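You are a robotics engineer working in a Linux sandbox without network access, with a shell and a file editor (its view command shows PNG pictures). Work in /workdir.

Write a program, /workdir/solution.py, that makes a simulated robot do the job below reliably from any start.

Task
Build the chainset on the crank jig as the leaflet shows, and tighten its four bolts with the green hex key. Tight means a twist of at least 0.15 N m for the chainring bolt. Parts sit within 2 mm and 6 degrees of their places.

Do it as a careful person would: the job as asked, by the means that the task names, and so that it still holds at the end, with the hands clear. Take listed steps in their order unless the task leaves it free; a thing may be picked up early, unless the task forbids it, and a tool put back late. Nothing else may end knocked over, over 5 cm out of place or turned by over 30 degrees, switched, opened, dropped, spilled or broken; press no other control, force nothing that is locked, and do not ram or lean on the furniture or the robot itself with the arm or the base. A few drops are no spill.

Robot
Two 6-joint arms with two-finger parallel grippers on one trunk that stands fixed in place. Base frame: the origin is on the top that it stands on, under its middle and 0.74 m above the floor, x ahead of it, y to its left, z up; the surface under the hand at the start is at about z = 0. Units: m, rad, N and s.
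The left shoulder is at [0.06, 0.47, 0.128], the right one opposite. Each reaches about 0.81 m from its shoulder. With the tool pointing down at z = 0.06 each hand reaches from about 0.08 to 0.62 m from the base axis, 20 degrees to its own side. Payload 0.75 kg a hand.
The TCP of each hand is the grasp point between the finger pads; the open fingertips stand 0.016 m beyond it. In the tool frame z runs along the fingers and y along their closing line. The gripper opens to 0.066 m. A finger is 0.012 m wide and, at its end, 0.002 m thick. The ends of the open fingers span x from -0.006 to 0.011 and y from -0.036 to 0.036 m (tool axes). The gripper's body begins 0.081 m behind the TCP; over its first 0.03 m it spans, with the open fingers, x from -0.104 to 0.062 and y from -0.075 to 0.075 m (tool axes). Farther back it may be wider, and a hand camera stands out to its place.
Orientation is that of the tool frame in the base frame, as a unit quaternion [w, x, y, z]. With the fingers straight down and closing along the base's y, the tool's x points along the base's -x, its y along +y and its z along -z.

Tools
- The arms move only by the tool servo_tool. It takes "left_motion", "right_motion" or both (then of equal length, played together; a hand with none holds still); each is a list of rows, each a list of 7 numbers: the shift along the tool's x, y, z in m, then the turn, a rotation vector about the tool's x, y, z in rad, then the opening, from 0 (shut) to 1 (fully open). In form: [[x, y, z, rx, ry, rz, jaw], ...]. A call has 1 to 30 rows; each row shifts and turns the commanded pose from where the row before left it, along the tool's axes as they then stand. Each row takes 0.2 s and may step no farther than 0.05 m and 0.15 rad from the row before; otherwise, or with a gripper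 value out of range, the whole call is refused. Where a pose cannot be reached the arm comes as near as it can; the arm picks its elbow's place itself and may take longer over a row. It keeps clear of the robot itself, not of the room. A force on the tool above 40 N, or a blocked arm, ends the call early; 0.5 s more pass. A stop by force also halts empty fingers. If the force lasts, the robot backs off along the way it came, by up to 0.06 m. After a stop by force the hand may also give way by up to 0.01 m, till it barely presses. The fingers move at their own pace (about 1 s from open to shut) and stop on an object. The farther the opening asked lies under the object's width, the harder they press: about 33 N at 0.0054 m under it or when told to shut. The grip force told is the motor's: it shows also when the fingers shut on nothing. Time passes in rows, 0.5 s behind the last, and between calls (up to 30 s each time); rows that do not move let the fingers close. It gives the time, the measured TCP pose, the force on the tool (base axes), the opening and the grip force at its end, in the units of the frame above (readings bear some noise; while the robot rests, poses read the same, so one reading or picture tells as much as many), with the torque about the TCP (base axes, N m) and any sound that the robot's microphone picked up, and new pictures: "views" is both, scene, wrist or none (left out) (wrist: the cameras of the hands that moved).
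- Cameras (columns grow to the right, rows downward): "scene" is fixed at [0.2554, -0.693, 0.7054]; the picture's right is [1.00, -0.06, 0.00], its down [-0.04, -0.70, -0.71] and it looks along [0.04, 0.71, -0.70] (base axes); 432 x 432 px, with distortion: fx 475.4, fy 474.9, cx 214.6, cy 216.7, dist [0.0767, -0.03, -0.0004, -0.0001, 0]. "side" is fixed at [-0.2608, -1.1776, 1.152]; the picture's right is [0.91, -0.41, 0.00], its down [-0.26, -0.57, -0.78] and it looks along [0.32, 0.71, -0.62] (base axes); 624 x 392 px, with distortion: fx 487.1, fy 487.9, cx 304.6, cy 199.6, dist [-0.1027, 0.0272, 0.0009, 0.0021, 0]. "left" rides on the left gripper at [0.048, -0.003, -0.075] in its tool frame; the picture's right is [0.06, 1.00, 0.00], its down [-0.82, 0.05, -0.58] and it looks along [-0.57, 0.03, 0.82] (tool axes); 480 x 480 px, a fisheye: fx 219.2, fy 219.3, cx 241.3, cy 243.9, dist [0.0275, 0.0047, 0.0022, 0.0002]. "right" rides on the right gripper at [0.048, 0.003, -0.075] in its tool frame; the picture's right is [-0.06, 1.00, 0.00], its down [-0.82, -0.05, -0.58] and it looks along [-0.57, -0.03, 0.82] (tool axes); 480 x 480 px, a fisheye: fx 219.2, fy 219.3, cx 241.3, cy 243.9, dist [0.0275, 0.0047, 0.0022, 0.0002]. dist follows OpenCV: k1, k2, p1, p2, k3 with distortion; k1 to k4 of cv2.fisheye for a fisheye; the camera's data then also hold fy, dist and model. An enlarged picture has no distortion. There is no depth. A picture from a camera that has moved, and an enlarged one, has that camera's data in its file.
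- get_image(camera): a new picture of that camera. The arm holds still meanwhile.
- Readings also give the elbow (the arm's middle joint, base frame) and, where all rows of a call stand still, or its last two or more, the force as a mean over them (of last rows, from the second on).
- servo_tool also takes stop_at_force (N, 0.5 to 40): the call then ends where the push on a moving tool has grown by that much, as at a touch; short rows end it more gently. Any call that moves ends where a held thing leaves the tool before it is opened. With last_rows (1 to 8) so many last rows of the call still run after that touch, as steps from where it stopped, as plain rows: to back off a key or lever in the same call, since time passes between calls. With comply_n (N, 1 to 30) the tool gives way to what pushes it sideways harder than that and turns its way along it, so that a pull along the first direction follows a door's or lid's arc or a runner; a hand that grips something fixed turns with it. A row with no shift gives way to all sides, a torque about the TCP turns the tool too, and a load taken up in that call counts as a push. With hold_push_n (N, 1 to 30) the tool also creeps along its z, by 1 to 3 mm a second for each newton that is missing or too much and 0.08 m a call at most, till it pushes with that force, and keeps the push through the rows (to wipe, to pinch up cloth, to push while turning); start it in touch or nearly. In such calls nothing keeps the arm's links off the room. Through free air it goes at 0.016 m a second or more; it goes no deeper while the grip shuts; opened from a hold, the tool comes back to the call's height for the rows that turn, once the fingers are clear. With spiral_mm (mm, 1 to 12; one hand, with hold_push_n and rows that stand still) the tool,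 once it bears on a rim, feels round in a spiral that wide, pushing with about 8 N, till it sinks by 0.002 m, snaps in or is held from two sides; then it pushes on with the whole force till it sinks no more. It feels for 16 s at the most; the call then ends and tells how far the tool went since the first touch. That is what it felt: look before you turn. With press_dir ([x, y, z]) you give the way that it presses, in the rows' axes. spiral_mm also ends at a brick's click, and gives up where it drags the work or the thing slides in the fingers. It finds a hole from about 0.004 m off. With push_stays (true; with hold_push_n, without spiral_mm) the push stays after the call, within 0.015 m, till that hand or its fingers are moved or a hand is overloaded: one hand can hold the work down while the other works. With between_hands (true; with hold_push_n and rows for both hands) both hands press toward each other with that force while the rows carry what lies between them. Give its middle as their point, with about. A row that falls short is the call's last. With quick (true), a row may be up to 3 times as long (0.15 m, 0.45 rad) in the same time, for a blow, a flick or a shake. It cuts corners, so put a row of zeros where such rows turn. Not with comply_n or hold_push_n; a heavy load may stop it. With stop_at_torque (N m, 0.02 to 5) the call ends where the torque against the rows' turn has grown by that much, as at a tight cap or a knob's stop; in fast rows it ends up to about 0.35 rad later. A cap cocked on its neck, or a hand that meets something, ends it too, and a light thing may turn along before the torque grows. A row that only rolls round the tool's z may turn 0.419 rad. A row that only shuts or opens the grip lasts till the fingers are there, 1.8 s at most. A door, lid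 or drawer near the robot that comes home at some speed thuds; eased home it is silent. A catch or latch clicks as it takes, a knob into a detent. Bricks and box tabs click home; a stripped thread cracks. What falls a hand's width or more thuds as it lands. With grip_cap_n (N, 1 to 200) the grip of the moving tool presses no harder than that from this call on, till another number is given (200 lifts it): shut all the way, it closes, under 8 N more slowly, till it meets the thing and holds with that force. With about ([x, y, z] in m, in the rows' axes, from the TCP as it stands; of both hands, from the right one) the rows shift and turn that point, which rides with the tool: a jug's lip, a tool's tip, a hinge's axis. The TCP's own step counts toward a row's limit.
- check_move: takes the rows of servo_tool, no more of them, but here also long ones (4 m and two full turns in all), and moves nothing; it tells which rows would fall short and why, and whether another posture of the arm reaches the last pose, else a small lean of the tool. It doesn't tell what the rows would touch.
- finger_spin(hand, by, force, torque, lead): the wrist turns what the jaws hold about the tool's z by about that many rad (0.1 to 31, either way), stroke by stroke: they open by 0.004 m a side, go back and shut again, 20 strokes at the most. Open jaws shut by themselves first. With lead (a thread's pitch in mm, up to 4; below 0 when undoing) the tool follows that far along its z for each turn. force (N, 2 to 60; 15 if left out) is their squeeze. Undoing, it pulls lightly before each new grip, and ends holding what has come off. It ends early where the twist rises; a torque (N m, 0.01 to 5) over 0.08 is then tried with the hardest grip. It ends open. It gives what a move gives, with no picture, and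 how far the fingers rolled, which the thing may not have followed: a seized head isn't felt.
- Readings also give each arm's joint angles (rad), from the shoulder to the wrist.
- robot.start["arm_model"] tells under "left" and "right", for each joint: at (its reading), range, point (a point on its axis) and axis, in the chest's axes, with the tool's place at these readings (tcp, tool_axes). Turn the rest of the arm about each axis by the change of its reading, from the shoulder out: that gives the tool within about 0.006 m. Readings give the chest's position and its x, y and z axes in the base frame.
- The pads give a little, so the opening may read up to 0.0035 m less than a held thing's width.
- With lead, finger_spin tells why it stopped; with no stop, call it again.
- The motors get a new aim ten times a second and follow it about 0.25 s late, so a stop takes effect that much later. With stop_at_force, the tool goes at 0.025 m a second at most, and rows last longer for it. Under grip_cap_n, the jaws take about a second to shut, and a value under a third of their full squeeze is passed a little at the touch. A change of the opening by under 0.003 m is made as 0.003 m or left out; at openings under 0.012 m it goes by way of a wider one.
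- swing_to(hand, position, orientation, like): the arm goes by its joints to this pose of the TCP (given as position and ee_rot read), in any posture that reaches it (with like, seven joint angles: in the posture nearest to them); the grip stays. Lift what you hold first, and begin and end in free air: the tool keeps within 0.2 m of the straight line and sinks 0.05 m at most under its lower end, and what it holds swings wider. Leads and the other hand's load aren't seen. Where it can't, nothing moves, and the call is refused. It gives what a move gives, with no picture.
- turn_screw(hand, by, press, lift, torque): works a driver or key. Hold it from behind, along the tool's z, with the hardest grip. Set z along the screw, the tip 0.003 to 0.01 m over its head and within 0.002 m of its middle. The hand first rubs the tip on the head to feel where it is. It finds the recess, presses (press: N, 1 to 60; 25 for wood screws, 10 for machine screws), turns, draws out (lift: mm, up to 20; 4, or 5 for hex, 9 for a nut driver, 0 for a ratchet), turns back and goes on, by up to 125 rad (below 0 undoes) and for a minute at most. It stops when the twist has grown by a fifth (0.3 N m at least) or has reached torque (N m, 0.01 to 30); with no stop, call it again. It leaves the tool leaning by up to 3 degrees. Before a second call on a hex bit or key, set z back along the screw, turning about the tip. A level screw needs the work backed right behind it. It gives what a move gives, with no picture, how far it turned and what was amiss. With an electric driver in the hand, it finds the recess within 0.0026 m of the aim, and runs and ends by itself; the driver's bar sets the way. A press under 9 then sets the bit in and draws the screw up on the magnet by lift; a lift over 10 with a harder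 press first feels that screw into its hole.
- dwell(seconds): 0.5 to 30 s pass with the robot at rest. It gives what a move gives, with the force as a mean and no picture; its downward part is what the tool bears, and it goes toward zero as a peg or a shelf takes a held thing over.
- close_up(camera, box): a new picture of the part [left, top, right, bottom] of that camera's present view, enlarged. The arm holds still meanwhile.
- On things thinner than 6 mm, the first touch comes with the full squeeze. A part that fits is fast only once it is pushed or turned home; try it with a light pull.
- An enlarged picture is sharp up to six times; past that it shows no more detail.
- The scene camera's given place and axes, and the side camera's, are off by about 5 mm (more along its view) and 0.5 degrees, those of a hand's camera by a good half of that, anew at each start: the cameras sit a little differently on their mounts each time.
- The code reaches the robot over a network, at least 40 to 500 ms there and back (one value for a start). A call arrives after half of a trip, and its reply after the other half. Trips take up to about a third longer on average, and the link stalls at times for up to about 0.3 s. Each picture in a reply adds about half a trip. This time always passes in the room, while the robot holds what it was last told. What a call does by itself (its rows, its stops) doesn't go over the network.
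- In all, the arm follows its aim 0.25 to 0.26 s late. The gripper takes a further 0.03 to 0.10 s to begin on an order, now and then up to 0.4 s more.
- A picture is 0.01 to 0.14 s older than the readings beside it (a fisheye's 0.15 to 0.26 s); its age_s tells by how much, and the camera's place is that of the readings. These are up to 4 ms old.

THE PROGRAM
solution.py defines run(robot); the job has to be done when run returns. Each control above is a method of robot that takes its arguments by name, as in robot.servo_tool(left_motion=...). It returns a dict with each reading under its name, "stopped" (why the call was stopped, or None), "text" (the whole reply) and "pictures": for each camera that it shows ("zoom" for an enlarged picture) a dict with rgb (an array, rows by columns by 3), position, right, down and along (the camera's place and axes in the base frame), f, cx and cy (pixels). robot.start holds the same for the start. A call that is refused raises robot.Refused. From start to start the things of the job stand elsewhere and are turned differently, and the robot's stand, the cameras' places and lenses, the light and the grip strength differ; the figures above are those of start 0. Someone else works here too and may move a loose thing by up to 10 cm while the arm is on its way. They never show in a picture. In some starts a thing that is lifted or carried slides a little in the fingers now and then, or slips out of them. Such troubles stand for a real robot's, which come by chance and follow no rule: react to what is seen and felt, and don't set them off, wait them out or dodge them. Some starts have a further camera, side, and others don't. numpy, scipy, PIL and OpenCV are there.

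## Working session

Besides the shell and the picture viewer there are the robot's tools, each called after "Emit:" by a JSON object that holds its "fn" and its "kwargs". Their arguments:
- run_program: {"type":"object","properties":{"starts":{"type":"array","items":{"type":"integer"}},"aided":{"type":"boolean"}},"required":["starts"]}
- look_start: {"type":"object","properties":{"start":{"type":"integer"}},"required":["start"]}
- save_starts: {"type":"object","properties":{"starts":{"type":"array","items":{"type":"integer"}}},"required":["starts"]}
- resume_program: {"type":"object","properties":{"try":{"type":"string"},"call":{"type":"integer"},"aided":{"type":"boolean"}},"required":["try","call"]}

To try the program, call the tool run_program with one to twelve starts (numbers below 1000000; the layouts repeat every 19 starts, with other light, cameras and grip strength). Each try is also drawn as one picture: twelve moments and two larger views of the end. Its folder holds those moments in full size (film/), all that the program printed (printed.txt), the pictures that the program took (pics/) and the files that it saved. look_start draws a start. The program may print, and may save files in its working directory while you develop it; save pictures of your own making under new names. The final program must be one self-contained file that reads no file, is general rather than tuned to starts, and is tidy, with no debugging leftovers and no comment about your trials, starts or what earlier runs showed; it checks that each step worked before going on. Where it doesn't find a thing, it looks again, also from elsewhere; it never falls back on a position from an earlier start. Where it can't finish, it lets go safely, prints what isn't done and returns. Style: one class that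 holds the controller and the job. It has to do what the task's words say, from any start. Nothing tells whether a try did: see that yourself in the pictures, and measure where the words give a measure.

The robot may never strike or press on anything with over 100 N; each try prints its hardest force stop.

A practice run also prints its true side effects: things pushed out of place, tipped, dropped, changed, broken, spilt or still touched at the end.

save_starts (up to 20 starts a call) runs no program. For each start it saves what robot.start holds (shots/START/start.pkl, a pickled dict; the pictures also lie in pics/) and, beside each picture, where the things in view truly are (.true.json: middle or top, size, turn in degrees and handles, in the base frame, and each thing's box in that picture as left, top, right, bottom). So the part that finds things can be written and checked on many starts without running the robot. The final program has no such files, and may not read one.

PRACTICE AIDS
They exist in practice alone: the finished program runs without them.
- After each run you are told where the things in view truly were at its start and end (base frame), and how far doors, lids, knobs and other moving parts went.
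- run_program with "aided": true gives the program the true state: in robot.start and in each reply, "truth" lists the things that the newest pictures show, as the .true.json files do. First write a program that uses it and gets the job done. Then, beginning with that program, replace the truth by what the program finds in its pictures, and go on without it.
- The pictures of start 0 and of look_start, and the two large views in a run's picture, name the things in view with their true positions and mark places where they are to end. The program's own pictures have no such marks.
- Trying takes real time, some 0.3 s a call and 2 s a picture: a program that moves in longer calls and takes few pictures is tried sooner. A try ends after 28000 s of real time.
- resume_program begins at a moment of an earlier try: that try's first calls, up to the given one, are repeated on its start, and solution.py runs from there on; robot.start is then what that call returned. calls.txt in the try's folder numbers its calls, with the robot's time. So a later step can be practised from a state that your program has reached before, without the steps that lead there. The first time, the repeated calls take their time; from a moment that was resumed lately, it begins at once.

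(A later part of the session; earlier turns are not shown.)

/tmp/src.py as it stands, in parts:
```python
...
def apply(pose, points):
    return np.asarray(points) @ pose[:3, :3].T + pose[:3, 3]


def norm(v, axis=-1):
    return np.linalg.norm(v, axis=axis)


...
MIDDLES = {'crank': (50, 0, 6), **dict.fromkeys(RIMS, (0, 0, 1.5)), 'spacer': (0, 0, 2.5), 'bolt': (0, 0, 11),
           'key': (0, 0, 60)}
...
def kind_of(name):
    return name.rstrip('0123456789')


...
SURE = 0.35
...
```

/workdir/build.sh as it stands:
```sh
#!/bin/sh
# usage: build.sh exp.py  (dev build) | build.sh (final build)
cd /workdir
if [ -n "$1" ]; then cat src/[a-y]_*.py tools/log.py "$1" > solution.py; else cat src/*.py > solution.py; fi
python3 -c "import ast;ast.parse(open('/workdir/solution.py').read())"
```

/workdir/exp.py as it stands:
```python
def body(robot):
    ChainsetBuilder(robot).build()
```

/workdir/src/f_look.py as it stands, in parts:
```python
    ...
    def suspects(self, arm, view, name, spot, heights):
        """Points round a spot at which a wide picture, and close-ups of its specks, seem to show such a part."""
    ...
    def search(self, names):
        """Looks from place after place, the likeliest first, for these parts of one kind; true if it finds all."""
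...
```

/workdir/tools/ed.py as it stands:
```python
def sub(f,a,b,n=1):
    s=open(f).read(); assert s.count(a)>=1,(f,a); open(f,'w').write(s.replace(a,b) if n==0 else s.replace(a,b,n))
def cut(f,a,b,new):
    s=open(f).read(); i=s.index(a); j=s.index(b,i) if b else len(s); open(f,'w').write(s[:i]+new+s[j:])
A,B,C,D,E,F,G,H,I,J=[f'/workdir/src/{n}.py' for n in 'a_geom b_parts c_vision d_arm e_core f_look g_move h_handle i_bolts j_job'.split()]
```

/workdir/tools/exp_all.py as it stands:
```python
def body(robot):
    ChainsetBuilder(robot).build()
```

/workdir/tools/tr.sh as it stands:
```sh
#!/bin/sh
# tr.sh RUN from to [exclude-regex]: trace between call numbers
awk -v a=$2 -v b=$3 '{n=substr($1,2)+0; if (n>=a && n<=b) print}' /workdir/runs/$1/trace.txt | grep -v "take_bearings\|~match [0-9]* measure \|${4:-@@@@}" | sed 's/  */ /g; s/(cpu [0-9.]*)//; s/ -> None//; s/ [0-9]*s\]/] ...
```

```bash
cd /workdir; cat src/i_bolts.py; tools/tr.sh 037_start86 613 720 | cut -c1-170 | grep -v "~match" | head -130
```

```text
    # ------------------------------------------------------------ bolts and key

    def built(self, without):
        """The terrain as it will be with the rings on the crank."""
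        places = {**self.places, **{name: seats_of(kind_of(name), post)[0][0] for name, post in ORDER}}
        return terrain([piece(name, pose) for name, pose in places.items() if name != without] + self.fixtures())

    def clear_away(self, name):
        """Takes a bolt one step away from where the rings would shut it in; true once it lies clear."""
        ground, seats = self.built(name), seats_of('bolt', BOLTS[name])
        if self.holder(name):
            return self.lay_down(self.holder(name), self.stopovers(name, seats, ground))
        if name not in self.places:
            return not (name in self.lost and self.search([name]))
        now, then = ([pick.cost for pick in self.picks(name, g)] + [np.inf] for g in (self.ground([name]), ground))
        return then[0] <= max(now[0], 1.5) or self.take(name, self.plan(name, self.stopovers(name, seats, ground)))

    def check_height(self, arm, name):
        """Looks at a bolt in its post; gives how far it has yet to go down, and how far it went since the last look."""
        seat = self.places[name]
        pose, score = self.measure(arm, self.look_at(arm, name, seat), name, seat, (0.1, 0.1, 3, 0.01, 0.01, 0.01))
        seen, captive = score > FITS['bolt'].sure, (seat - JIG_HUB)[2, 3] < STACK['bolt'] - 2.5
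        if not (seen or captive):
            self.lose(name, seat)
            raise RuntimeError(f'{name} is no longer in its post')
        gone = (seat - pose)[2, 3] * seen
        self.places[name] = at(z=-gone) @ seat
        return (self.places[name] - JIG_HUB)[2, 3] - BOLT_HOME, gone

    def start_bolt(self, name):
        """Sets a bolt in its post and runs it nearly down with the fingers; true once that is done."""
        if not self.advance(name, seats_of('bolt', BOLTS[name])):
            return False
        arm = self.arms['left']
        self.park(self.other(arm))
        arm.jaw = 24

        def over_head(rise):
            return self.upright(arm, apply(self.places[name], (0, 0, BOLT_SHANK + 2 + TIP_Z + rise)), -2.75)

        self.travel(arm, over_head(22))
        self.check_height(arm, name)
        self.slide(arm, over_head(2), 6)
        for _ in range(14):
            to_go, gone = self.check_height(arm, name)
            down = to_go < (1.3 if gone > 0.3 else 2.5)
            if down:
                break
            turn = min((to_go - 0.7) * 2 * np.pi / PITCH, 5.5)
            self.settle(arm, over_head(0), (0, 0, TIP_Z), (0.9, 1.3, 0.025, 0.15), tries=3)
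            self.set_jaw(arm, 10)
            self.sink(arm, over_head(-1.2), 0.3, 1)
            self.twist(arm, turn)
            self.set_jaw(arm, 22)
            self.twist(arm, -turn)
        self.slide(arm, over_head(22), 6)
        return down

    def hand_over(self, giver):
        """Passes the key, upright, between the right hand at its handle's end and the left hand above it."""
        taker, (left, right) = self.other(giver), self.arms.values()
        options, ground, home = [], self.ground(), bearing((self.foot(right) - self.foot(left))[:3, 3])
        for number, (tool, width, cost) in enumerate(pinches('key', np.eye(4), taker is left)):
            tools = {taker.side: tool, giver.side: inv(giver.grip)}
            if taker is right:
                cost += self.placing(right, inv(tool), width, seats_of('key'), [0], ground).cost
            if tools['left'][:3, 0] @ tools['right'][:3, 3] > 5:
                for x, y, turn in itertools.product(range(-180, 61, 40), (0, 50), (0, 0.3, -0.3, 0.6, -0.6)):
                    key = at(x, y, 100, home + turn - bearing(-tools['right'][:3, 2]))
                    strain = self.strain(left, key @ tools['left'], 45) + sum(
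                        self.strain(right, key @ tools['right'] @ at(z=-back), 0) for back in (0, 90))
                    options.append(Record(cost=cost + strain + abs(turn) / 2, arm=taker, name='key', number=number,
                                          key=key, tool=tool, width=width, gap=8, from_top=taker is left))
        pick = min(options, key=lambda option: option.cost)
        self.park(taker)
        self.travel(giver, pick.key @ inv(giver.grip))
        self.check_load(giver, pick.key)
        self.places['key'] = self.tool(giver) @ giver.grip
        pick.tool, taker.jaw = self.places['key'] @ pick.tool, 40
        aside = {'left': at(-80, 0, 45),
                 'right': frame(90 * way_out(self.tool(right) if giver is right else pick.tool))}
        self.travel(taker, aside[taker.side] @ pick.tool)
        self.slide(taker, frame(40 * way_out(pick.tool)) @ pick.tool, 15)
        self.pinch(pick)
        giver.held, parting = None, self.tool(giver)
        self.set_jaw(giver, 36)
        self.slide(giver, frame(40 * way_out(parting)) @ parting, 8)
        self.slide(giver, aside[giver.side] @ parting, 15)
        self.park(giver)
        self.measure_grip(taker, taker, self.photo(taker, outline('key', self.tool(taker) @ taker.grip), 20))

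    def fetch_key(self):
        """Brings the key one step nearer to the left hand, which alone reaches all four bolts from above."""
        seats = seats_of('key')
        if self.holder('key'):
            self.regrip(self.holder('key'), seats)
        elif 'key' in self.places:
            picks = self.picks('key', self.ground(['key']))
            best = min(picks, key=lambda pick: pick.cost + 4 * (pick.arm.side == 'left'), default=None)
            self.take('key', self.plan('key', seats) or best)
        else:
            self.advance('key', seats)

    def draw_key(self, name):
        """Eases the key off and draws it out, watching that the chainset does not come up with it."""
        left, right = self.arms.values()
        seat, tip, lowest = self.places[name], left.grip[:3, 3], np.inf

        def bolt_height():
            view = self.photo(right, outline(name, seat), 28)
            return self.measure(right, view, name, seat, (0.5, 0.5, 3, 0.02, 0.02, 0.01))[0][2, 3]

        for _ in range(8):
            for _ in range(6):
                if left.torque > -0.08:
                    self.twist(left, -0.04 - 0.2 * max(left.torque, 0), tip)
            self.twist(left, 0.06, tip)
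            low, lowest = self.tool(left), min(lowest, bolt_height())
            self.slide(left, at(z=9.5) @ low, 1.5, free=False)
            if bolt_height() < lowest + 1.2:
                return self.slide(left, at(z=22) @ low, 4, free=False)
            self.slide(left, at(z=-2) @ low, 2, free=False)
            lowest += 0.3
        raise RuntimeError('the key sticks')

    def tighten(self, name):
        """Sets the key in a bolt and gives it one stroke; true once the bolt is tight."""
        left, right = self.arms.values()
        if not self.drives_key(left):
            return self.fetch_key()

        def head(rise=0):
            return apply(self.places[name], (0, 0, BOLT_SHANK + BOLT_HEAD + rise))

        def over_head(rise, roll=-2.3):
            return self.upright(left, head(rise), roll, carried=left.grip[:3, 3])

        self.travel(left, over_head(25, 0.6))
        self.stand_by(right, head())
        self.check_height(right, name)
        left.doubt = np.diag([1.5, 1, 2.5, 0.03, 0.05, 0.01]) ** 2
        for rise, roll in ((25, 0.6), (22, -0.9), (18, -2.3), (5, -2.3)):
            self.slide(left, over_head(rise, roll), 30 if rise > 10 else 6)
            self.check_load(left, frame(head()))
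        if norm(left.grip[:2, 3]) > 7 or left.grip[2, 3] > KEY_LENGTH + 5:
            return self.hand_over(left)
        if not self.thread(left, over_head(0) @ left.grip, 1.5, 0.6):
            return self.draw_key(name)
        self.sink(left, over_head(-7), 0.5, 1)
        while left.torque < TIGHT and left.joints[5] < 2.7:
            self.twist(left, 0.3 if left.torque < 0.15 else 0.1, left.grip[:3, 3])
        tight = left.torque >= TIGHT
        self.draw_key(name)
        return tight

    def put_key_back(self):
        left = self.arms['left']
        return self.hand_over(left) if self.drives_key(left) else self.advance('key', seats_of('key'))

[613] =start_bolt True
[613] CHECKPOINT 16 starting bolt1
[613] >start_bolt bolt1
[613] >search (bolt1)
[615] travel left <-355.5 57.0 219.9 y-87 t179.9> 
[616] travel right <203.9 -94.7 199.7 y-21 t174.3> 
[616] hover [ 240. -112. 12.] 280 0 -> right 
[618] measure right pic618 bolt1 <6.6 12.7 18.5 y180 t90.0> (0.40 0.40 0.20 0.02 0.02 0.06) -> (<6.3 15.1 19.8 y180 t90.0> 0.06) 
[618] measure right pic618 bolt1 <11.8 5.3 14.8 y170 t71.0> (0.40 0.40 0.20 0.02 0.02 0.06) -> (<11.6 5.6 15.3 y167 t71.0> 0.04) 
[618] measure right pic618 bolt1 <-9.5 10.4 18.5 y-20 t90.0> (0.40 0.40 0.20 0.02 0.02 0.06) -> (<-9.8 12.0 19.3 y-20 t89.8> 0.05) 
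[618] measure right pic618 bolt1 <3.9 -4.8 18.5 y150 t90.0> (0.40 0.40 0.20 0.02 0.02 0.06) -> (<3.7 -4.7 19.3 y157 t90.5> 0.09) 
[618] identify right pic618 bolt1 [-15.2 8.28 17. ] 10 -> (<-9.8 12.0 19.3 y-20 t89.8> 0.07) 
[619] measure right pic619 bolt1 <25.1 -126.8 14.8 y30 t71.0> (0.40 0.40 0.20 0.02 0.02 0.06) -> (<23.2 -122.1 15.1 y19 t71.5> 0.09) 
[619] measure right pic619 bolt1 <23.3 -129.9 14.8 y40 t71.0> (0.40 0.40 0.20 0.02 0.02 0.06) -> (<21.3 -127.7 15.9 y35 t71.4> 0.05) 
[619] measure right pic619 bolt1 <50.9 -128.5 18.5 y-170 t90.0> (0.40 0.40 0.20 0.02 0.02 0.06) -> (<49.8 -128.8 19.5 y-173 t89.5> 0.03) 
[619] measure right pic619 bolt1 <25.4 -130.2 14.8 y10 t71.0> (0.40 0.40 0.20 0.02 0.02 0.06) -> (<25.8 -127.4 13.9 y5 t71.2> 0.07) 
[619] identify right pic619 bolt1 [ 58.61 -116.88 30.5 ] 10 -> (<23.2 -122.1 15.1 y19 t71.5> 0.14) 
[620] measure right pic620 bolt1 <85.4 -128.0 18.5 y180 t90.0> (0.40 0.40 0.20 0.02 0.02 0.06) -> (<85.8 -126.8 17.9 y180 t89.8> 0.01) 
[620] measure right pic620 bolt1 <73.2 -125.2 30.0 y0 t180.0> (0.40 0.40 0.20 0.02 0.02 0.06) -> (<72.4 -123.7 30.2 y-0 t179.3> 0.03) 
[620] measure right pic620 bolt1 <90.6 -127.6 18.5 y180 t90.0> (0.40 0.40 0.20 0.02 0.02 0.06) -> (<90.0 -126.6 18.6 y179 t89.7> 0.01) 
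[620] measure right pic620 bolt1 <88.8 -127.6 30.0 y0 t180.0> (0.40 0.40 0.20 0.02 0.02 0.06) -> (<89.1 -126.3 29.6 y-0 t179.4> 0.01) 
[620] identify right pic620 bolt1 [ 93.91 -116.88 30.5 ] 10 -> (None 0.00) 
[621] measure right pic621 bolt1 <295.3 -62.9 30.0 y0 t180.0> (0.40 0.40 0.20 0.02 0.02 0.06) -> (<293.6 -63.9 30.0 y-1 t171.4> 0.35) 
[621] measure right pic621 bolt1 <306.7 -67.7 14.8 y160 t71.0> (0.40 0.40 0.20 0.02 0.02 0.06) -> (<307.7 -65.7 14.7 y168 t70.2> 0.18) 
[621] measure right pic621 bolt1 <304.1 -54.2 14.8 y-140 t71.0> (0.40 0.40 0.20 0.02 0.02 0.06) -> (<304.1 -53.3 14.0 y-132 t66.1> 0.25) 
[621] measure right pic621 bolt1 <304.5 -71.6 14.8 y140 t71.0> (0.40 0.40 0.20 0.02 0.02 0.06) -> (<304.8 -70.8 15.1 y140 t71.8> 0.14) 
[621] identify right pic621 bolt1 [288.14 -60.93 17. ] 10 -> (<307.7 -65.7 14.7 y168 t70.2> 0.22) 
[622] measure right pic622 bolt1 <303.9 -7.3 14.8 y-80 t71.0> (0.40 0.40 0.20 0.02 0.02 0.06) -> (<304.0 -7.7 14.8 y-77 t70.3> 0.03) 
[622] measure right pic622 bolt1 <303.4 -7.1 18.5 y-80 t90.0> (0.40 0.40 0.20 0.02 0.02 0.06) -> (<306.2 -7.5 18.6 y-87 t89.7> 0.04) 
[622] measure right pic622 bolt1 <319.9 -20.8 18.5 y180 t90.0> (0.40 0.40 0.20 0.02 0.02 0.06) -> (<319.7 -20.7 18.8 y173 t89.8> 0.03) 
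[622] measure right pic622 bolt1 <307.3 -21.6 30.0 y0 t180.0> (0.40 0.40 0.20 0.02 0.02 0.06) -> (<307.9 -21.0 30.3 y0 t179.3> 0.03) 
[622] identify right pic622 bolt1 [288.14 -21.17 17. ] 10 -> (None 0.00) 
[623] measure right pic623 bolt1 <66.8 -28.4 32.0 y170 t90.0> (0.40 0.40 0.20 0.02 0.02 0.06) -> (<67.2 -25.6 32.1 y178 t90.5> 0.14) 
[623] measure right pic623 bolt1 <70.0 -28.8 32.0 y170 t90.0> (0.40 0.40 0.20 0.02 0.02 0.06) -> (<69.9 -25.7 32.5 y179 t90.0> 0.13) 
[623] measure right pic623 bolt1 <66.4 -26.5 28.3 y180 t71.0> (0.40 0.40 0.20 0.02 0.02 0.06) -> (<66.3 -24.4 28.6 y-175 t71.2> 0.14) 
[623] measure right pic623 bolt1 <75.2 -29.2 32.0 y170 t90.0> (0.40 0.40 0.20 0.02 0.02 0.06) -> (<74.7 -25.8 33.0 y179 t90.2> 0.13) 
[623] identify right pic623 bolt1 [ 65.96 -34.5 30.5 ] 10 -> (<67.2 -25.6 32.1 y178 t90.5> 0.02) 
[624] travel right <445.5 -14.2 199.7 y-117 t174.3> 
[624] hover [424. -48. 0.] 280 1 -> right 
[626] measure right pic626 bolt1 <623.5 -151.9 2.8 y100 t71.0> (0.40 0.40 0.20 0.02 0.02 0.06) -> (<623.0 -152.3 1.3 y103 t71.7> 0.13) 
[626] measure right pic626 bolt1 <622.1 -127.0 6.5 y-90 t90.0> (0.40 0.40 0.20 0.02 0.02 0.06) -> (<622.3 -126.9 7.7 y-86 t89.3> 0.16) 
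[626] measure right pic626 bolt1 <623.9 -162.3 2.8 y100 t71.0> (0.40 0.40 0.20 0.02 0.02 0.06) -> (<625.7 -161.8 4.4 y104 t71.0> 0.15) 
[626] measure right pic626 bolt1 <623.5 -139.5 2.8 y100 t71.0> (0.40 0.40 0.20 0.02 0.02 0.06) -> (<623.7 -139.6 1.4 y105 t71.1> 0.14) 
[626] identify right pic626 bolt1 [ 616.52 -142.84 5. ] 10 -> (<622.3 -126.9 7.7 y-86 t89.3> 0.22) 
[627] measure right pic627 bolt1 <694.2 149.4 2.8 y-140 t71.0> (0.40 0.40 0.20 0.02 0.02 0.06) -> (<693.4 150.1 2.6 y-133 t70.9> 0.17) 
[627] measure right pic627 bolt1 <662.8 123.5 6.5 y60 t90.0> (0.40 0.40 0.20 0.02 0.02 0.06) -> (<661.2 122.4 2.9 y53 t91.3> 0.10) 
[627] measure right pic627 bolt1 <697.4 149.8 2.8 y-140 t71.0> (0.40 0.40 0.20 0.02 0.02 0.06) -> (<695.3 151.6 0.6 y-134 t70.7> 0.17) 
[627] measure right pic627 bolt1 <670.8 131.4 6.5 y50 t90.0> (0.40 0.40 0.20 0.02 0.02 0.06) -> (<669.2 133.4 6.6 y40 t89.4> 0.17) 
[627] identify right pic627 bolt1 [679.87 137.07 5. ] 10 -> (<693.4 150.1 2.6 y-133 t70.9> 0.29) 
[628] measure right pic628 bolt1 <624.8 -36.6 2.8 y-110 t71.0> (0.40 0.40 0.20 0.02 0.02 0.06) -> (<625.0 -36.9 1.6 y-115 t70.8> 0.08) 
[628] measure right pic628 bolt1 <624.8 -51.0 2.8 y-110 t71.0> (0.40 0.40 0.20 0.02 0.02 0.06) -> (<624.9 -52.0 1.9 y-113 t71.1> 0.11) 
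[628] measure right pic628 bolt1 <621.2 -54.2 6.5 y90 t90.0> (0.40 0.40 0.20 0.02 0.02 0.06) -> (<622.0 -54.0 5.8 y96 t90.5> 0.08) 
[628] measure right pic628 bolt1 <620.5 -61.2 6.5 y80 t90.0> (0.40 0.40 0.20 0.02 0.02 0.06) -> (<622.0 -60.9 7.5 y84 t90.0> 0.13) 
[628] identify right pic628 bolt1 [626.84 -45.61 5. ] 10 -> (<622.0 -60.9 7.5 y84 t90.0> 0.19) 
[629] measure right pic629 bolt1 <633.2 68.6 6.5 y90 t90.0> (0.40 0.40 0.20 0.02 0.02 0.06) -> (<631.7 70.0 7.4 y82 t89.1> 0.14) 
[629] measure right pic629 bolt1 <621.6 67.8 6.5 y90 t90.0> (0.40 0.40 0.20 0.02 0.02 0.06) -> (<622.0 69.4 9.3 y88 t90.2> 0.17) 
[629] measure right pic629 bolt1 <620.5 57.5 6.5 y80 t90.0> (0.40 0.40 0.20 0.02 0.02 0.06) -> (<622.0 57.1 7.5 y84 t89.6> 0.13) 
[629] measure right pic629 bolt1 <621.6 55.0 6.5 y90 t90.0> (0.40 0.40 0.20 0.02 0.02 0.06) -> (<623.0 53.7 8.2 y89 t89.7> 0.17) 
[629] identify right pic629 bolt1 [626.84 66.36 5. ] 10 -> (<622.0 69.4 9.3 y88 t90.2> 0.24) 
[630] measure right pic630 bolt1 <660.3 93.8 6.5 y90 t90.0> (0.40 0.40 0.20 0.02 0.02 0.06) -> (<660.0 93.8 7.5 y86 t89.1> 0.14) 
[630] measure right pic630 bolt1 <659.1 85.0 6.5 y90 t90.0> (0.40 0.40 0.20 0.02 0.02 0.06) -> (<659.3 84.3 8.2 y86 t89.4> 0.12) 
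[630] measure right pic630 bolt1 <661.1 76.2 6.5 y90 t90.0> (0.40 0.40 0.20 0.02 0.02 0.06) -> (<660.6 76.0 6.8 y86 t89.8> 0.17) 
[630] measure right pic630 bolt1 <661.5 83.5 6.5 y100 t90.0> (0.40 0.40 0.20 0.02 0.02 0.06) -> (<660.5 81.7 7.5 y89 t89.1> 0.12) 
[630] identify right pic630 bolt1 [665.14 98.77 5. ] 10 -> (<660.6 76.0 6.8 y86 t89.8> 0.16) 
[631] measure right pic631 bolt1 <620.4 -93.2 6.5 y-80 t90.0> (0.40 0.40 0.20 0.02 0.02 0.06) -> (<621.8 -94.3 7.9 y-84 t90.0> 0.16) 
[631] measure right pic631 bolt1 <621.5 -95.5 6.5 y-90 t90.0> (0.40 0.40 0.20 0.02 0.02 0.06) -> (<622.2 -94.9 5.3 y-96 t90.3> 0.14) 
[631] measure right pic631 bolt1 <624.6 -85.1 2.8 y110 t71.0> (0.40 0.40 0.20 0.02 0.02 0.06) -> (<624.9 -85.6 2.0 y115 t71.9> 0.14) 
[631] measure right pic631 bolt1 <624.1 -95.8 2.8 y-100 t71.0> (0.40 0.40 0.20 0.02 0.02 0.06) -> (<624.9 -95.8 1.0 y-109 t71.8> 0.11) 
[631] identify right pic631 bolt1 [623.89 -91.28 5. ] 10 -> (<621.8 -94.3 7.9 y-84 t90.0> 0.22) 
[632] travel right <435.5 58.3 241.4 y-87 t179.9> 
[633] travel left <12.7 -153.9 200.4 y-113 t174.3> 
[633] hover [ 0. -192. 0.] 280 -1 -> left 
[635] measure left pic635 bolt1 <65.5 -26.1 28.3 y-170 t71.0> (0.40 0.40 0.20 0.02 0.02 0.06) -> (<64.0 -23.6 28.9 y-168 t71.4> 0.12) 
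[635] measure left pic635 bolt1 <58.7 -28.3 32.0 y0 t90.0> (0.40 0.40 0.20 0.02 0.02 0.06) -> (<58.1 -26.1 32.9 y0 t89.9> 0.14) 
[635] measure left pic635 bolt1 <68.0 -16.7 14.8 y-170 t71.0> (0.40 0.40 0.20 0.02 0.02 0.06) -> (<67.9 -17.4 14.5 y-170 t71.1> 0.06) 
[635] measure left pic635 bolt1 <47.1 -28.3 32.0 y0 t90.0> (0.40 0.40 0.20 0.02 0.02 0.06) -> (<46.4 -26.1 32.9 y0 t89.8> 0.14) 
[635] identify left pic635 bolt1 [ 55.3 -39.55 30.5 ] 10 -> (None 0.00) 
[636] measure left pic636 bolt1 <69.2 -28.1 32.0 y0 t90.0> (0.40 0.40 0.20 0.02 0.02 0.06) -> (<68.8 -26.1 32.8 y1 t89.9> 0.14) 
[636] measure left pic636 bolt1 <66.1 -26.3 28.3 y-170 t71.0> (0.40 0.40 0.20 0.02 0.02 0.06) -> (<65.2 -23.8 29.1 y-168 t71.4> 0.11) 
[636] measure left pic636 bolt1 <65.2 -28.1 32.0 y0 t90.0> (0.40 0.40 0.20 0.02 0.02 0.06) -> (<64.7 -26.1 32.8 y1 t89.9> 0.14) 
[636] measure left pic636 bolt1 <55.2 -28.1 32.0 y0 t90.0> (0.40 0.40 0.20 0.02 0.02 0.06) -> (<54.8 -26.1 32.8 y1 t90.0> 0.14) 
[636] identify left pic636 bolt1 [ 70.07 -21.73 17. ] 10 -> (None 0.00) 
[637] measure left pic637 bolt1 <70.3 -86.6 28.3 y-160 t71.0> (0.40 0.40 0.20 0.02 0.02 0.06) -> (<70.2 -89.3 27.8 y-169 t70.5> 0.11) 
[637] measure left pic637 bolt1 <65.9 -86.6 28.3 y-160 t71.0> (0.40 0.40 0.20 0.02 0.02 0.06) -> (<65.3 -89.3 27.6 y-169 t70.5> 0.15) 
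[637] measure left pic637 bolt1 <74.3 -86.6 28.3 y-160 t71.0> (0.40 0.40 0.20 0.02 0.02 0.06) -> (<74.9 -89.5 28.1 y-170 t70.6> 0.11) 
[637] identify left pic637 bolt1 [ 50.89 -95.4 30.5 ] 10 -> (None 0.00) 
[638] measure left pic638 bolt1 <52.9 -155.1 18.5 y0 t90.0> (0.40 0.40 0.20 0.02 0.02 0.06) -> (<53.7 -153.4 18.4 y1 t89.8> 0.14) 
[638] measure left pic638 bolt1 <49.3 -155.1 18.5 y0 t90.0> (0.40 0.40 0.20 0.02 0.02 0.06) -> (<49.9 -153.3 18.4 y1 t90.1> 0.14) 
[638] measure left pic638 bolt1 <55.5 -169.3 6.5 y10 t90.0> (0.40 0.40 0.20 0.02 0.02 0.06) -> (<55.6 -167.0 6.3 y5 t89.9> 0.00) 
[638] measure left pic638 bolt1 <55.7 -164.6 6.5 y0 t90.0> (0.40 0.40 0.20 0.02 0.02 0.06) -> (<55.7 -163.5 6.3 y-2 t89.9> 0.00) 
[638] identify left pic638 bolt1 [ 49.48 -152.69 17. ] 10 -> (None 0.00) 
[639] measure left pic639 bolt1 <-126.7 -138.9 14.8 y-10 t71.0> (0.40 0.40 0.20 0.02 0.02 0.06) -> (<-126.5 -138.6 14.6 y-9 t70.5> 0.03) 
[639] measure left pic639 bolt1 <-114.0 -141.9 30.0 y0 t180.0> (0.40 0.40 0.20 0.02 0.02 0.06) -> (<-113.8 -141.2 29.8 y0 t179.5> 0.06) 
[639] measure left pic639 bolt1 <-102.1 -146.5 18.5 y160 t90.0> (0.40 0.40 0.20 0.02 0.02 0.06) -> (<-101.5 -144.0 18.1 y161 t90.0> 0.05) 
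[639] measure left pic639 bolt1 <-101.2 -144.3 18.5 y170 t90.0> (0.40 0.40 0.20 0.02 0.02 0.06) -> (<-101.2 -143.7 18.2 y163 t89.8> 0.05) 
[639] identify left pic639 bolt1 [-125.62 -129.14 17. ] 10 -> (<-126.5 -138.6 14.6 y-9 t70.5> 0.01) 
[640] measure left pic640 bolt1 <136.3 -19.9 18.5 y0 t90.0> (0.40 0.40 0.20 0.02 0.02 0.06) -> (<136.4 -19.9 18.7 y1 t89.8> 0.07) 
[640] measure left pic640 bolt1 <128.7 -19.9 18.5 y0 t90.0> (0.40 0.40 0.20 0.02 0.02 0.06) -> (<128.8 -20.1 18.8 y2 t89.8> 0.07) 
[640] measure left pic640 bolt1 <150.1 -27.1 14.8 y0 t71.0> (0.40 0.40 0.20 0.02 0.02 0.06) -> (<149.3 -27.7 13.8 y5 t70.3> 0.09) 
[640] measure left pic640 bolt1 <125.1 -19.5 18.5 y0 t90.0> (0.40 0.40 0.20 0.02 0.02 0.06) -> (<125.1 -20.0 18.5 y2 t89.9> 0.06) 
[640] identify left pic640 bolt1 [148.06 -20.26 17. ] 10 -> (<149.3 -27.7 13.8 y5 t70.3> 0.12) 
[641] travel left <-355.5 57.0 219.9 y-87 t179.9> 
[642] travel right <321.2 -182.3 199.7 y-9 t174.3> 
[642] hover [ 360. -192. 0.] 280 0 -> right 
[644] measure right pic644 bolt1 <376.9 -230.4 6.5 y-130 t90.0> (0.40 0.40 0.20 0.02 0.02 0.06) -> (<376.3 -229.6 8.1 y-126 t89.4> 0.46) 
[644] measure right pic644 bolt1 <375.5 -230.6 2.8 y-120 t71.0> (0.40 0.40 0.20 0.02 0.02 0.06) -> (<376.1 -230.4 4.9 y-127 t78.3> 0.34) 
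[644] measure right pic644 bolt1 <358.8 -252.1 6.5 y50 t90.0> (0.40 0.40 0.20 0.02 0.02 0.06) -> (<359.3 -252.7 8.4 y53 t95.8> 0.33) 
[644] measure right pic644 bolt1 <361.6 -254.0 6.5 y60 t90.0> (0.40 0.40 0.20 0.02 0.02 0.06) -> (<359.3 -252.7 8.3 y53 t95.8> 0.33) 
[644] identify right pic644 bolt1 [ 369.85 -239.63 5. ] 10 -> (<376.3 -229.6 8.1 y-126 t89.4> 0.50) 
[645] measure right pic645 bolt1 <114.1 -116.1 28.3 y-170 t71.0> (0.40 0.40 0.20 0.02 0.02 0.06) -> (<114.3 -116.1 28.4 y-172 t70.9> 0.17) 
[645] measure right pic645 bolt1 <117.7 -116.1 28.3 y-170 t71.0> (0.40 0.40 0.20 0.02 0.02 0.06) -> (<117.5 -116.2 28.8 y-172 t70.9> 0.17) 
[645] measure right pic645 bolt1 <95.5 -127.9 18.5 y180 t90.0> (0.40 0.40 0.20 0.02 0.02 0.06) -> (<95.0 -126.5 19.5 y180 t89.8> 0.14) 
[645] measure right pic645 bolt1 <103.1 -127.9 18.5 y180 t90.0> (0.40 0.40 0.20 0.02 0.02 0.06) -> (<102.3 -127.7 19.3 y179 t89.8> 0.12) 
[645] identify right pic645 bolt1 [ 105.1 -117.47 30.5 ] 10 -> (<114.3 -116.1 28.4 y-172 t70.9> 0.16) 
[646] measure right pic646 bolt1 <145.3 -116.4 32.0 y-170 t90.0> (0.40 0.40 0.20 0.02 0.02 0.06) -> (<145.1 -117.3 32.5 y-178 t89.7> 0.15) 
[646] measure right pic646 bolt1 <134.4 -127.9 18.5 y180 t90.0> (0.40 0.40 0.20 0.02 0.02 0.06) -> (<135.8 -126.9 17.4 y-180 t90.1> 0.13) 
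[646] measure right pic646 bolt1 <113.3 -124.1 14.8 y-170 t71.0> (0.40 0.40 0.20 0.02 0.02 0.06) -> (<113.2 -122.5 14.5 y-162 t71.4> 0.08) 
[646] measure right pic646 bolt1 <125.2 -127.9 18.5 y180 t90.0> (0.40 0.40 0.20 0.02 0.02 0.06) -> (<122.2 -127.9 21.4 y-179 t89.3> 0.14) 
[646] identify right pic646 bolt1 [ 125.69 -117.47 30.5 ] 10 -> (<145.1 -117.3 32.5 y-178 t89.7> 0.15) 
[647] measure right pic647 bolt1 <155.4 -30.6 14.8 y-50 t71.0> (0.40 0.40 0.20 0.02 0.02 0.06) -> (<157.9 -31.8 12.1 y-49 t70.7> 0.04) 
[647] measure right pic647 bolt1 <153.7 -50.8 18.5 y90 t90.0> (0.40 0.40 0.20 0.02 0.02 0.06) -> (<152.8 -50.6 20.0 y94 t89.8> 0.21) 
[647] measure right pic647 bolt1 <141.3 -18.6 14.8 y180 t71.0> (0.40 0.40 0.20 0.02 0.02 0.06) -> (<140.4 -19.4 15.3 y178 t70.7> 0.05) 
[647] measure right pic647 bolt1 <151.5 -28.8 14.8 y-80 t71.0> (0.40 0.40 0.20 0.02 0.02 0.06) -> (<149.9 -25.8 17.4 y-75 t71.7> 0.17) 
[647] identify right pic647 bolt1 [152.16 -38.05 30.5 ] 10 -> (<149.9 -25.8 17.4 y-75 t71.7> 0.19) 
[648] measure right pic648 bolt1 <351.1 -123.2 14.8 y0 t71.0> (0.40 0.40 0.20 0.02 0.02 0.06) -> (<350.7 -122.9 15.4 y-1 t74.3> 0.11) 
[648] measure right pic648 bolt1 <351.5 -133.6 14.8 y0 t71.0> (0.40 0.40 0.20 0.02 0.02 0.06) -> (<350.9 -134.2 15.5 y-2 t75.6> 0.12) 
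[648] measure right pic648 bolt1 <351.7 -131.0 14.8 y-10 t71.0> (0.40 0.40 0.20 0.02 0.02 0.06) -> (<350.9 -133.4 15.2 y-4 t75.6> 0.11) 
[648] measure right pic648 bolt1 <351.3 -120.2 14.8 y-10 t71.0> (0.40 0.40 0.20 0.02 0.02 0.06) -> (<350.7 -122.6 15.0 y-2 t73.2> 0.11) 
[648] identify right pic648 bolt1 [ 372.8 -127.65 5. ] 10 -> (None 0.00) 
[649] measure right pic649 bolt1 <375.0 63.6 2.8 y-80 t71.0> (0.40 0.40 0.20 0.02 0.02 0.06) -> (<373.4 61.7 0.9 y-84 t70.8> 0.04) 
```

```bash
cd /workdir; sed -n 132,188p src/f_look.py; tools/tr.sh 037_start86 0 820 | grep -E "hover|MISHAP|CHECKPOINT|search|identify.* 0\.[3-9][0-9]\)" | cut -c1-150 | head -70
```

```text
            found.append((pose, fit - (0.1 * bool(empty) if kind == 'bolt' else 0.25 * empty)))
        return max(found, key=lambda trial: trial[1])

    def at_hand(self, points):
        """Which points lie on the part of the bench from which things can be taken."""
        feet = np.min([norm(points[..., :2] - self.foot(arm)[:2, 3]) for arm in self.arms.values()], 0)
        ahead = apply(inv(self.base), points)[..., 0]
        return (points[..., 2] < 76) & (points[..., 1] < LEAFLET_FOOT) & (ahead > 30) & (feet > 112)

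    def in_sight(self, arm, view, points):
        """Which points of the bench a picture shows."""
        back = inv(self.camera(arm))
        shown = in_picture(view, apply(back, points)) & self.at_hand(points)
        shown[shown] = self.sees(arm, self.tool(arm), points[shown], 35)
        shown[shown] = ~hidden_by(shifted(self.screens() + self.fixtures(), back), apply(back, points[shown]), 1.5)
        return shown

    def suspects(self, arm, view, name, spot, heights):
        """Points round a spot at which a wide picture, and close-ups of its specks, seem to show such a part."""
        trials = []
        if kind_of(name) in ROUND:
            grid, eye = draped(heights, level_grid(spot, 260, 1.5)), self.camera(arm)
            for row, col in specks(view, apply(inv(eye), grid), grid[..., 2], self.in_sight(arm, view, grid))[:6]:
                ray = eye[:3, 3] - grid[row, col]
                point = grid[row, col] + 5 * ray / ray[2]
                trials.append(self.identify(arm, self.photo(arm, point, 24), name, point, 10))
        else:
            trials.append(self.identify(arm, view, name, spot, 150))
        return [apply(pose, MIDDLES[kind_of(name)]) for pose, score in sorted(trials, key=lambda trial: -trial[1])
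                if score > SURE - self.leniency / 2]

    def search(self, names):
        """Looks from place after place, the likeliest first, for these parts of one kind; true if it finds all."""
        missing, heights = list(names), terrain(self.bench())[0]
        centre, spread = (self.lost[names[0]], 50) if names[0] in self.lost else (RACK, 220)
        cells = draped(self.ground()[0], level_grid((0, 0, 0), 520, 8))
        unseen = self.at_hand(cells) * (1 + (norm(cells - centre) / spread) ** 2 / 4) ** -2
        for roll in (0, 1, -1) * 4:
            likely = cv2.GaussianBlur(unseen, (0, 0), 8, borderType=cv2.BORDER_CONSTANT)
            spot = cells[np.unravel_index(likely.argmax(), likely.shape)]
            arm = self.hover(spot, 280, roll)
            view = self.photo(arm, spot, 220)
            self.take_bearings(arm, view)
            unseen *= np.where(self.in_sight(arm, view, cells), 0.15, 1 - 0.5 * (norm(cells - spot) < 90))
            for point in self.suspects(arm, view, missing[0], spot, heights):
                small = kind_of(missing[0]) in ROUND
                arm = self.hover(point, 190 if small else 240, roll)
                view = self.photo(arm, point, 40 if small else 130)
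                self.take_bearings(arm, view)
                pose, score = self.identify(arm, view, missing[0], point, 12 if small else 50)
                if score > SURE + 0.06 - self.leniency:
                    self.places[missing.pop(0)], self.leniency = pose, 0.0
                if not missing:
                    return True
            self.leniency = min(self.leniency + 0.004, 0.1)
        return False

[19] CHECKPOINT 0 finding the bolts
[19] >search (bolt0 bolt2 bolt3 bolt1)
[20] hover [ 240. -112. 12.] 280 0 -> right 
[22] identify right pic22 bolt0 [123.26 2.33 17. ] 10 -> (<119.1 12.9 18.2 y-74 t90.2> 0.53) 
[24] identify right pic24 bolt0 [86.46 2.33 17. ] 10 -> (<78.2 9.2 17.9 y-46 t90.6> 0.50) 
[28] hover [122.14 2.34 18.19] 190 0 -> right 
[29] identify right pic29 bolt0 [122.14 2.34 18.19] 12 -> (<119.3 12.2 18.0 y-74 t89.5> 0.45) 
[30] hover [85.94 1.36 17.8 ] 190 0 -> right 
[31] identify right pic31 bolt2 [85.94 1.36 17.8 ] 12 -> (<78.9 8.3 17.7 y-45 t89.7> 0.45) 
[32] hover [432. -40. 0.] 280 1 -> right 
[41] hover [ 24. -200. 0.] 280 -1 -> left 
[50] hover [ 360. -168. 0.] 280 0 -> right 
[52] identify right pic52 bolt3 [ 387.55 -165.55 5. ] 10 -> (<372.9 -163.1 7.1 y-14 t89.4> 0.42) 
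[53] identify right pic53 bolt3 [ 368.4 -239.22 5. ] 10 -> (<374.7 -229.6 8.0 y-126 t89.3> 0.49) 
[58] hover [ 368.25 -238.55 8.12] 190 0 -> right 
[59] identify right pic59 bolt3 [ 368.25 -238.55 8.12] 12 -> (<375.9 -230.8 8.1 y-126 t89.3> 0.38) 
[60] hover [ 383.59 -165.78 7.23] 190 0 -> right 
[61] identify right pic61 bolt3 [ 383.59 -165.78 7.23] 12 -> (<373.9 -162.7 6.5 y-15 t89.4> 0.43) 
[62] hover [192. 120. 27.] 280 1 -> right 
[66] hover [-96. 128. 36.] 280 -1 -> left 
[69] hover [-168. -256. 0.] 280 0 -> left 
[76] hover [-352. 56. 12.] 280 1 -> left 
[84] hover [280. 144. 12.] 280 -1 -> right 
[88] hover [ 64. 152. 12.] 280 0 -> right 
[92] hover [-56. -72. 25.5] 280 1 -> left 
[101] hover [288. 152. 12.] 280 -1 -> right 
[103] =search False
[103] CHECKPOINT 1 laying bolt0 clear of the jig
[103] CHECKPOINT 2 laying bolt2 clear of the jig
[103] CHECKPOINT 3 laying bolt3 clear of the jig
[103] CHECKPOINT 4 laying bolt1 clear of the jig
[103] CHECKPOINT 5 fitting crank
[133] CHECKPOINT 6 fitting guard
[157] CHECKPOINT 7 fitting big
[183] CHECKPOINT 8 fitting spacer0
[207] CHECKPOINT 9 fitting spacer1
[233] CHECKPOINT 10 fitting spacer2
[260] CHECKPOINT 11 fitting spacer3
[283] CHECKPOINT 12 fitting small
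[322] CHECKPOINT 13 starting bolt0
[326] identify right pic326 bolt0 [122.4 1.69 18.09] 7.50 -> (<119.4 12.6 18.5 y-73 t88.7> 0.48) 
[328] identify right pic328 bolt0 [122.52 2.06 18.7 ] 1.75 -> (<119.3 12.8 19.2 y-73 t89.7> 0.50) 
[410] CHECKPOINT 14 starting bolt2
[413] identify left pic413 bolt2 [86.62 0.45 17.8 ] 7.50 -> (<79.5 7.9 19.2 y-46 t90.0> 0.50) 
[415] identify left pic415 bolt2 [87.23 0.04 19.2 ] 1.75 -> (<79.4 7.6 18.8 y-45 t89.9> 0.50) 
[501] CHECKPOINT 15 starting bolt3
[505] identify right pic505 bolt3 [ 384.57 -165.5 6.6 ] 7.50 -> (<373.1 -163.8 2.8 y-17 t97.1> 0.34) 
[507] identify right pic507 bolt3 [ 383.5 -166.95 1.39] 1.75 -> (<373.3 -163.3 3.3 y-18 t98.2> 0.35) 
[524] identify right pic524 bolt3 [102.69 3.4 17.22] 12.50 -> (<104.8 11.7 18.9 y-98 t90.9> 0.46) 
[528] identify left pic528 bolt3 [103.21 0.78 18.71] 7.50 -> (<104.2 11.9 18.6 y-100 t89.6> 0.48) 
[530] identify left pic530 bolt3 [102.23 1.06 18.65] 1.75 -> (<104.5 12.0 18.8 y-101 t89.9> 0.51) 
[613] CHECKPOINT 16 starting bolt1
[613] >search (bolt1)
[616] hover [ 240. -112. 12.] 280 0 -> right 
[624] hover [424. -48. 0.] 280 1 -> right 
[633] hover [ 0. -192. 0.] 280 -1 -> left 
[642] hover [ 360. -192. 0.] 280 0 -> right 
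[644] identify right pic644 bolt1 [ 369.85 -239.63 5. ] 10 -> (<376.3 -229.6 8.1 y-126 t89.4> 0.50) 
[650] hover [ 369.8 -238.47 8.24] 190 0 -> right 
[651] identify right pic651 bolt1 [ 369.8 -238.47 8.24] 12 -> (<376.3 -230.9 8.1 y-125 t91.1> 0.35) 
[653] hover [-80. -32. 64.] 280 1 -> left 
[662] hover [192. 112. 12.] 280 -1 -> right 
[667] hover [352. 144. 12.] 280 0 -> right 
[669] hover [ 88. 152. 12.] 280 1 -> right 
[674] hover [-56. -96. 72.] 280 -1 -> left 
[682] hover [-64. 160. 0.] 280 0 -> left 
[691] hover [-376. -80. 0.] 280 1 -> left 
[700] hover [256. 160. 0.] 280 -1 -> right 
[701] =search False
[701] MISHAP bolt1 cannot be found in start_bolt
```

```bash
cd /workdir; cat > /tmp/s.py <<'EOF'
import re,glob,numpy as np
for d in sorted(glob.glob('runs/03[3-7]_start*')):
    try: L=open(d+'/trace.txt').read().splitlines()
    except: continue
    firsts=[]
    for l in L:
        m=re.search(r'identify (\w+) pic(\d+) (bolt\d) \[(.*?)\] (10|12) -> \(<(\S+) (\S+) (\S+) y(\S+) t(\S+)> (\S+)\)',l)
        if not m: continue
        p=np.array([float(m.group(k)) for k in (6,7,8)]); s=float(m.group(11))
        q=np.array([float(x) for x in m.group(4).split()])
        if m.group(5)=='10': firsts.append((p,s))
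        else:
            f=[(s1) for p1,s1 in firsts[-7:] if np.linalg.norm(p1-q)<14]
            if s<0.46: print(d[5:],m.group(2),q.round(),'first',f,'second',s, 't',m.group(10))
EOF
python3 /tmp/s.py
```

```text
033_start11 60 [  92. -142.   19.] first [0.58] second 0.43 t 90.5
033_start4 43 [387.   0.   6.] first [0.38] second 0.44 t 88.1
033_start6 52 [  77. -157.   18.] first [0.56] second 0.44 t 89.8
033_start8 31 [380. -37.   6.] first [0.53] second 0.45 t 88.6
033_start9 45 [-31.  42.  19.] first [0.59] second 0.44 t 88.7
034_start0 60 [380.  16.   6.] first [0.48] second 0.45 t 88.5
034_start1 43 [693.  47.  11.] first [0.28, 0.36] second 0.19 t 71.0
034_start11 61 [  92. -143.   19.] first [0.58] second 0.42 t 91.0
034_start4 44 [389.  -0.   6.] first [0.39] second 0.43 t 89.4
034_start6 52 [  77. -158.   18.] first [0.55] second 0.45 t 88.6
034_start8 31 [380. -37.   6.] first [0.53] second 0.45 t 88.7
036_start105 41 [ 386. -165.    7.] first [0.57] second 0.45 t 88.7
036_start109 41 [ 391. -208.    7.] first [0.52] second 0.44 t 88.2
036_start109 66 [689. 134.   6.] first [0.36] second 0.27 t 89.1
036_start109 85 [335. -24.  20.] first [0.37] second 0.16 t 90.4
036_start67 41 [ 385. -166.    6.] first [0.53] second 0.39 t 89.8
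036_start67 63 [ 369. -240.    7.] first [0.48] second 0.41 t 89.0
036_start67 98 [ 370. -240.    7.] first [0.46] second 0.44 t 88.5
036_start71 41 [ 390. -209.    7.] first [0.44] second 0.45 t 88.9
037_start105 59 [ 369. -239.    9.] first [0.56] second 0.45 t 88.5
037_start80 43 [388.  -0.   6.] first [0.37] second 0.43 t 89.3
037_start86 29 [122.   2.  18.] first [0.53] second 0.45 t 89.5
037_start86 31 [86.  1. 18.] first [0.5] second 0.45 t 89.7
037_start86 59 [ 368. -239.    8.] first [0.49] second 0.38 t 89.3
037_start86 61 [ 384. -166.    7.] first [0.42] second 0.43 t 89.4
037_start86 651 [ 370. -238.    8.] first [0.5] second 0.35 t 91.1
037_start86 740 [ 370. -239.    8.] first [0.51] second 0.34 t 90.8
037_start99 31 [387. -47.   6.] first [0.55] second 0.45 t 89.2
037_start99 45 [387.   0.   6.] first [0.4] second 0.45 t 89.7
```

```bash
cd /workdir; cat > /tmp/e.py <<'EOF'
exec(open('/workdir/tools/ed.py').read())
sub(F,'''        """Points round a spot at which a wide picture, and close-ups of its specks, seem to show such a part."""''',
'''        """Points round a spot where a wide picture, and close-ups of its specks, show such a part, and how well."""''')
sub(F,"""        return [apply(pose, MIDDLES[kind_of(name)]) for pose, score in sorted(trials, key=lambda trial: -trial[1])
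                if score > SURE - self.leniency / 2]
""","""        return [(apply(pose, MIDDLES[kind_of(name)]), score)
                for pose, score in sorted(trials, key=lambda trial: -trial[1]) if score > SURE - self.leniency / 2]
""")
sub(F,"""            for point in self.suspects(arm, view, missing[0], spot, heights):""","""            for point, first in self.suspects(arm, view, missing[0], spot, heights):""")
sub(F,"""                if score > SURE + 0.06 - self.leniency:""","""                if max(score, (first + 2 * score) / 3 + 0.01) > SURE + 0.06 - self.leniency:""")
EOF
python3 /tmp/e.py; cp tools/exp_all.py exp.py; ./build.sh exp.py; sed -n 1,200p tools/log.py | grep -n "ck_\|resume\|RESUME"
```

```text
82:for n in 'plan identify measure check_seat check_load check_height hover find_board travel'.split(): traced(n, True)
96:    open(f'ck_{CALLS[0]:04d}.pkl', 'wb').write(state_of(c, ('robot',))); say('CHECKPOINT', tag)
```

```bash
cd /workdir; cat > /tmp/e.py <<'EOF'
exec(open('/workdir/tools/ed.py').read())
sub(F,"""                if max(score, (first + 2 * score) / 3 + 0.01) > SURE + 0.06 - self.leniency:""","""                if score + np.clip(first - score, 0, 0.18) / 2 > SURE + 0.06 - self.leniency:""")
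EOF
python3 /tmp/e.py; sed -n 88,140p tools/log.py; ls tools; tools/tr.sh 037_start80 860 900 | grep -v "~match" | cut -c1-160 | head -70
```

```text
traced('set_jaw', lambda s, out, n, arm, o: say('jaw', arm.side, o, '->', arm.opening, 'F', s.robot.last[arm.side + '_grip_force']))
_steer = ChainsetBuilder.steer
def steer(self, arm, path, rest=1, free=True, **k):
    q0, d0 = arm.joints, np.zeros(6)
    _steer(self, arm, path, rest, free, **k)
    LOG.append(dict(kind='steer', n=CALLS[0], side=arm.side, by=callers(1), q0=q0, goal=path[-1], q=arm.joints, aim=backward(arm.side, arm.command), droop=d0, lag=arm.lag, free=free, held=arm.held, len=len(path)))
ChainsetBuilder.steer = steer
def checkpoint(c, tag):
    open(f'ck_{CALLS[0]:04d}.pkl', 'wb').write(state_of(c, ('robot',))); say('CHECKPOINT', tag)
_persist = ChainsetBuilder.persist
def persist(self, step, *args):
    self.step_no = getattr(self, 'step_no', -1) + 1
    checkpoint(self, '%d %s' % (self.step_no, ([s[0] for s in self.steps()] + ['end'] * 9)[self.step_no])); return _persist(self, step, *args)
ChainsetBuilder.persist = persist
def restore(robot, pattern):
    import glob
    off = lambda state: max(np.abs(a.joints - read_joints(robot.start, h)).max() for h, a in state['arms'].items())
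    f, (n, state) = min([(f, pickle.load(open(f, 'rb'))) for f in glob.glob(pattern)], key=lambda t: off(t[1][1]))
    c = ChainsetBuilder.__new__(ChainsetBuilder); vars(c).update(state); c.robot = robot; CALLS[0] = n; say('RESTORED', f, 1e3 * off(state))
    c.note(robot.start); return c
def carry_on(c, count=99):
    first = c.step_no; c.step_no -= 1
    try:
        for s in c.steps()[first:first + count]: c.persist(*s[1:])
    finally: c.persist(c.stand_clear)
def dump():
    pickle.dump(LOG, open('log%02d.pkl' % CHUNK[0], 'wb')); CHUNK[0] += 1; LOG.clear(); open('trace.txt', 'w').write('\n'.join(LINES) + '\n')
def run(robot):
    t0 = time.time()
    try: body(Spy(robot))
    except Exception: traceback.print_exc(limit=-3); LINES.append(traceback.format_exc())
    dump(); print('real %.0f cpu %.0f mishaps %d' % (time.time() - t0, time.process_time(), sum('MISHAP' in l for l in LINES)))
__pycache__
ba.py
ba1.py
base.py
board.py
c_vision_old.py
dev.py
dry.py
ed.py
exp_all.py
exp_draw.py
exp_drop.py
exp_ids.py
exp_key.py
exp_screw.py
exp_short.py
exp_stack.py
idcand.py
idlab.py
idset.py
idstat.py
idtest.py
log.py
models0.py
models1.py
mont.py
ov.py
ov1.py
rep.py
sheet.py
show.py
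sim.py
src_ctx5
st.py
sum.sh
sv.py
t1.py
t10.py
t11.py
t12.py
t13.py
t14.py
t15.py
t16.py
t17.py
t18.py
t19.py
t2.py
t20.py
t21.py
t3.py
t4.py
t5.py
t6.py
t7.py
t8.py
t9.py
tr.sh
truth.py
tt.py
views0.py
[860] measure right pic860 bolt0 <-8.1 -48.1 62.1 y-130 t0.0> (0.50 0.50 3 0.02 0.02 0.01) -> (<-7.5 -47.9 61.7 y-130 t1.1> 0.66) 
[862] twist -0.04 torque 0.00 roll -2.44 <-12.4 -49.2 183.9 y-4 t177.5>
[863] twist -0.04 torque -0.03 roll -2.49 <-13.0 -49.9 183.9 y-2 t177.7>
[864] twist -0.04 torque -0.01 roll -2.53 <-13.1 -50.1 183.4 y1 t177.7>
[865] twist -0.04 torque -0.03 roll -2.57 <-13.1 -50.3 183.5 y3 t177.8>
[866] twist -0.04 torque 0.00 roll -2.61 <-13.1 -50.3 183.5 y6 t177.8>
[867] twist -0.04 torque -0.01 roll -2.65 <-13.1 -50.3 183.5 y8 t177.8>
[868] twist 0.06 torque 0.02 roll -2.59 <-13.1 -50.3 183.5 y5 t177.8>
[869] measure right pic869 bolt0 <-8.1 -48.1 62.1 y-130 t0.0> (0.50 0.50 3 0.02 0.02 0.01) -> (<-7.4 -48.0 61.8 y-130 t1.1> 0.65) 
[871] measure right pic871 bolt0 <-8.1 -48.1 62.1 y-130 t0.0> (0.50 0.50 3 0.02 0.02 0.01) -> (<-7.4 -47.9 61.9 y-130 t0.9> 0.68) 
[873] twist -0.04 torque -0.02 roll -2.64 <-14.5 -49.2 184.7 y7 t177.7>
[874] twist -0.04 torque -0.02 roll -2.68 <-14.5 -49.5 185.1 y10 t177.8>
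[875] twist -0.04 torque -0.03 roll -2.72 <-14.0 -49.4 186.9 y12 t177.5>
[876] twist -0.04 torque -0.01 roll -2.75 <-13.0 -49.0 186.0 y14 t177.3>
[877] twist -0.04 torque -0.03 roll -2.80 <-13.2 -49.3 186.0 y16 t177.3>
[878] twist -0.04 torque -0.01 roll -2.84 <-12.7 -48.9 186.0 y19 t177.1>
[879] twist 0.06 torque 0.05 roll -2.78 <-12.8 -50.6 186.8 y16 t177.4>
[880] measure right pic880 bolt0 <-8.1 -48.1 62.1 y-130 t0.0> (0.50 0.50 3 0.02 0.02 0.01) -> (<-7.4 -48.0 61.8 y-130 t1.0> 0.60) 
[882] measure right pic882 bolt0 <-8.1 -48.1 62.1 y-130 t0.0> (0.50 0.50 3 0.02 0.02 0.01) -> (<-7.3 -48.0 61.8 y-130 t0.9> 0.66) 
[883] MISHAP the key sticks in tighten
[883] >recover
[887] >tighten bolt0
[889] travel left <-6.1 -48.1 209.8 y178 t180.0> 
[890] travel right <102.8 -130.7 125.7 y-164 t119.8> 
[890] stand_by right True [153.75 -67.5 125.13]
[891] measure right pic891 bolt0 <-8.1 -48.1 62.1 y-130 t0.0> (0.10 0.10 3 0.01 0.01 0.01) -> (<-7.9 -48.3 62.0 y-130 t0.2> 0.60) 
[891] check_height right bolt0 -> (-0.21 0.11) 
[894] grip right key [ 2.23 -0.34 104.73 -126.4 -126.15 2.28]
[894] check_load left <-8.1 -48.1 80.0 y0 t0.0> -> <-15.9 -50.5 105.0 y88 t2.1> 
[897] grip right key [ 1.32 -0.67 104.31 -126.63 -126.36 1.29]
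[897] check_load left <-8.1 -48.1 80.0 y0 t0.0> -> <-11.9 -49.0 102.9 y174 t1.5> 
[900] grip right key [ 1.06 -0.2 104.37 -126.91 -126.64 1.52]
[900] check_load left <-8.1 -48.1 80.0 y0 t0.0> -> <-4.2 -46.2 102.8 y-106 t2.1> 
```

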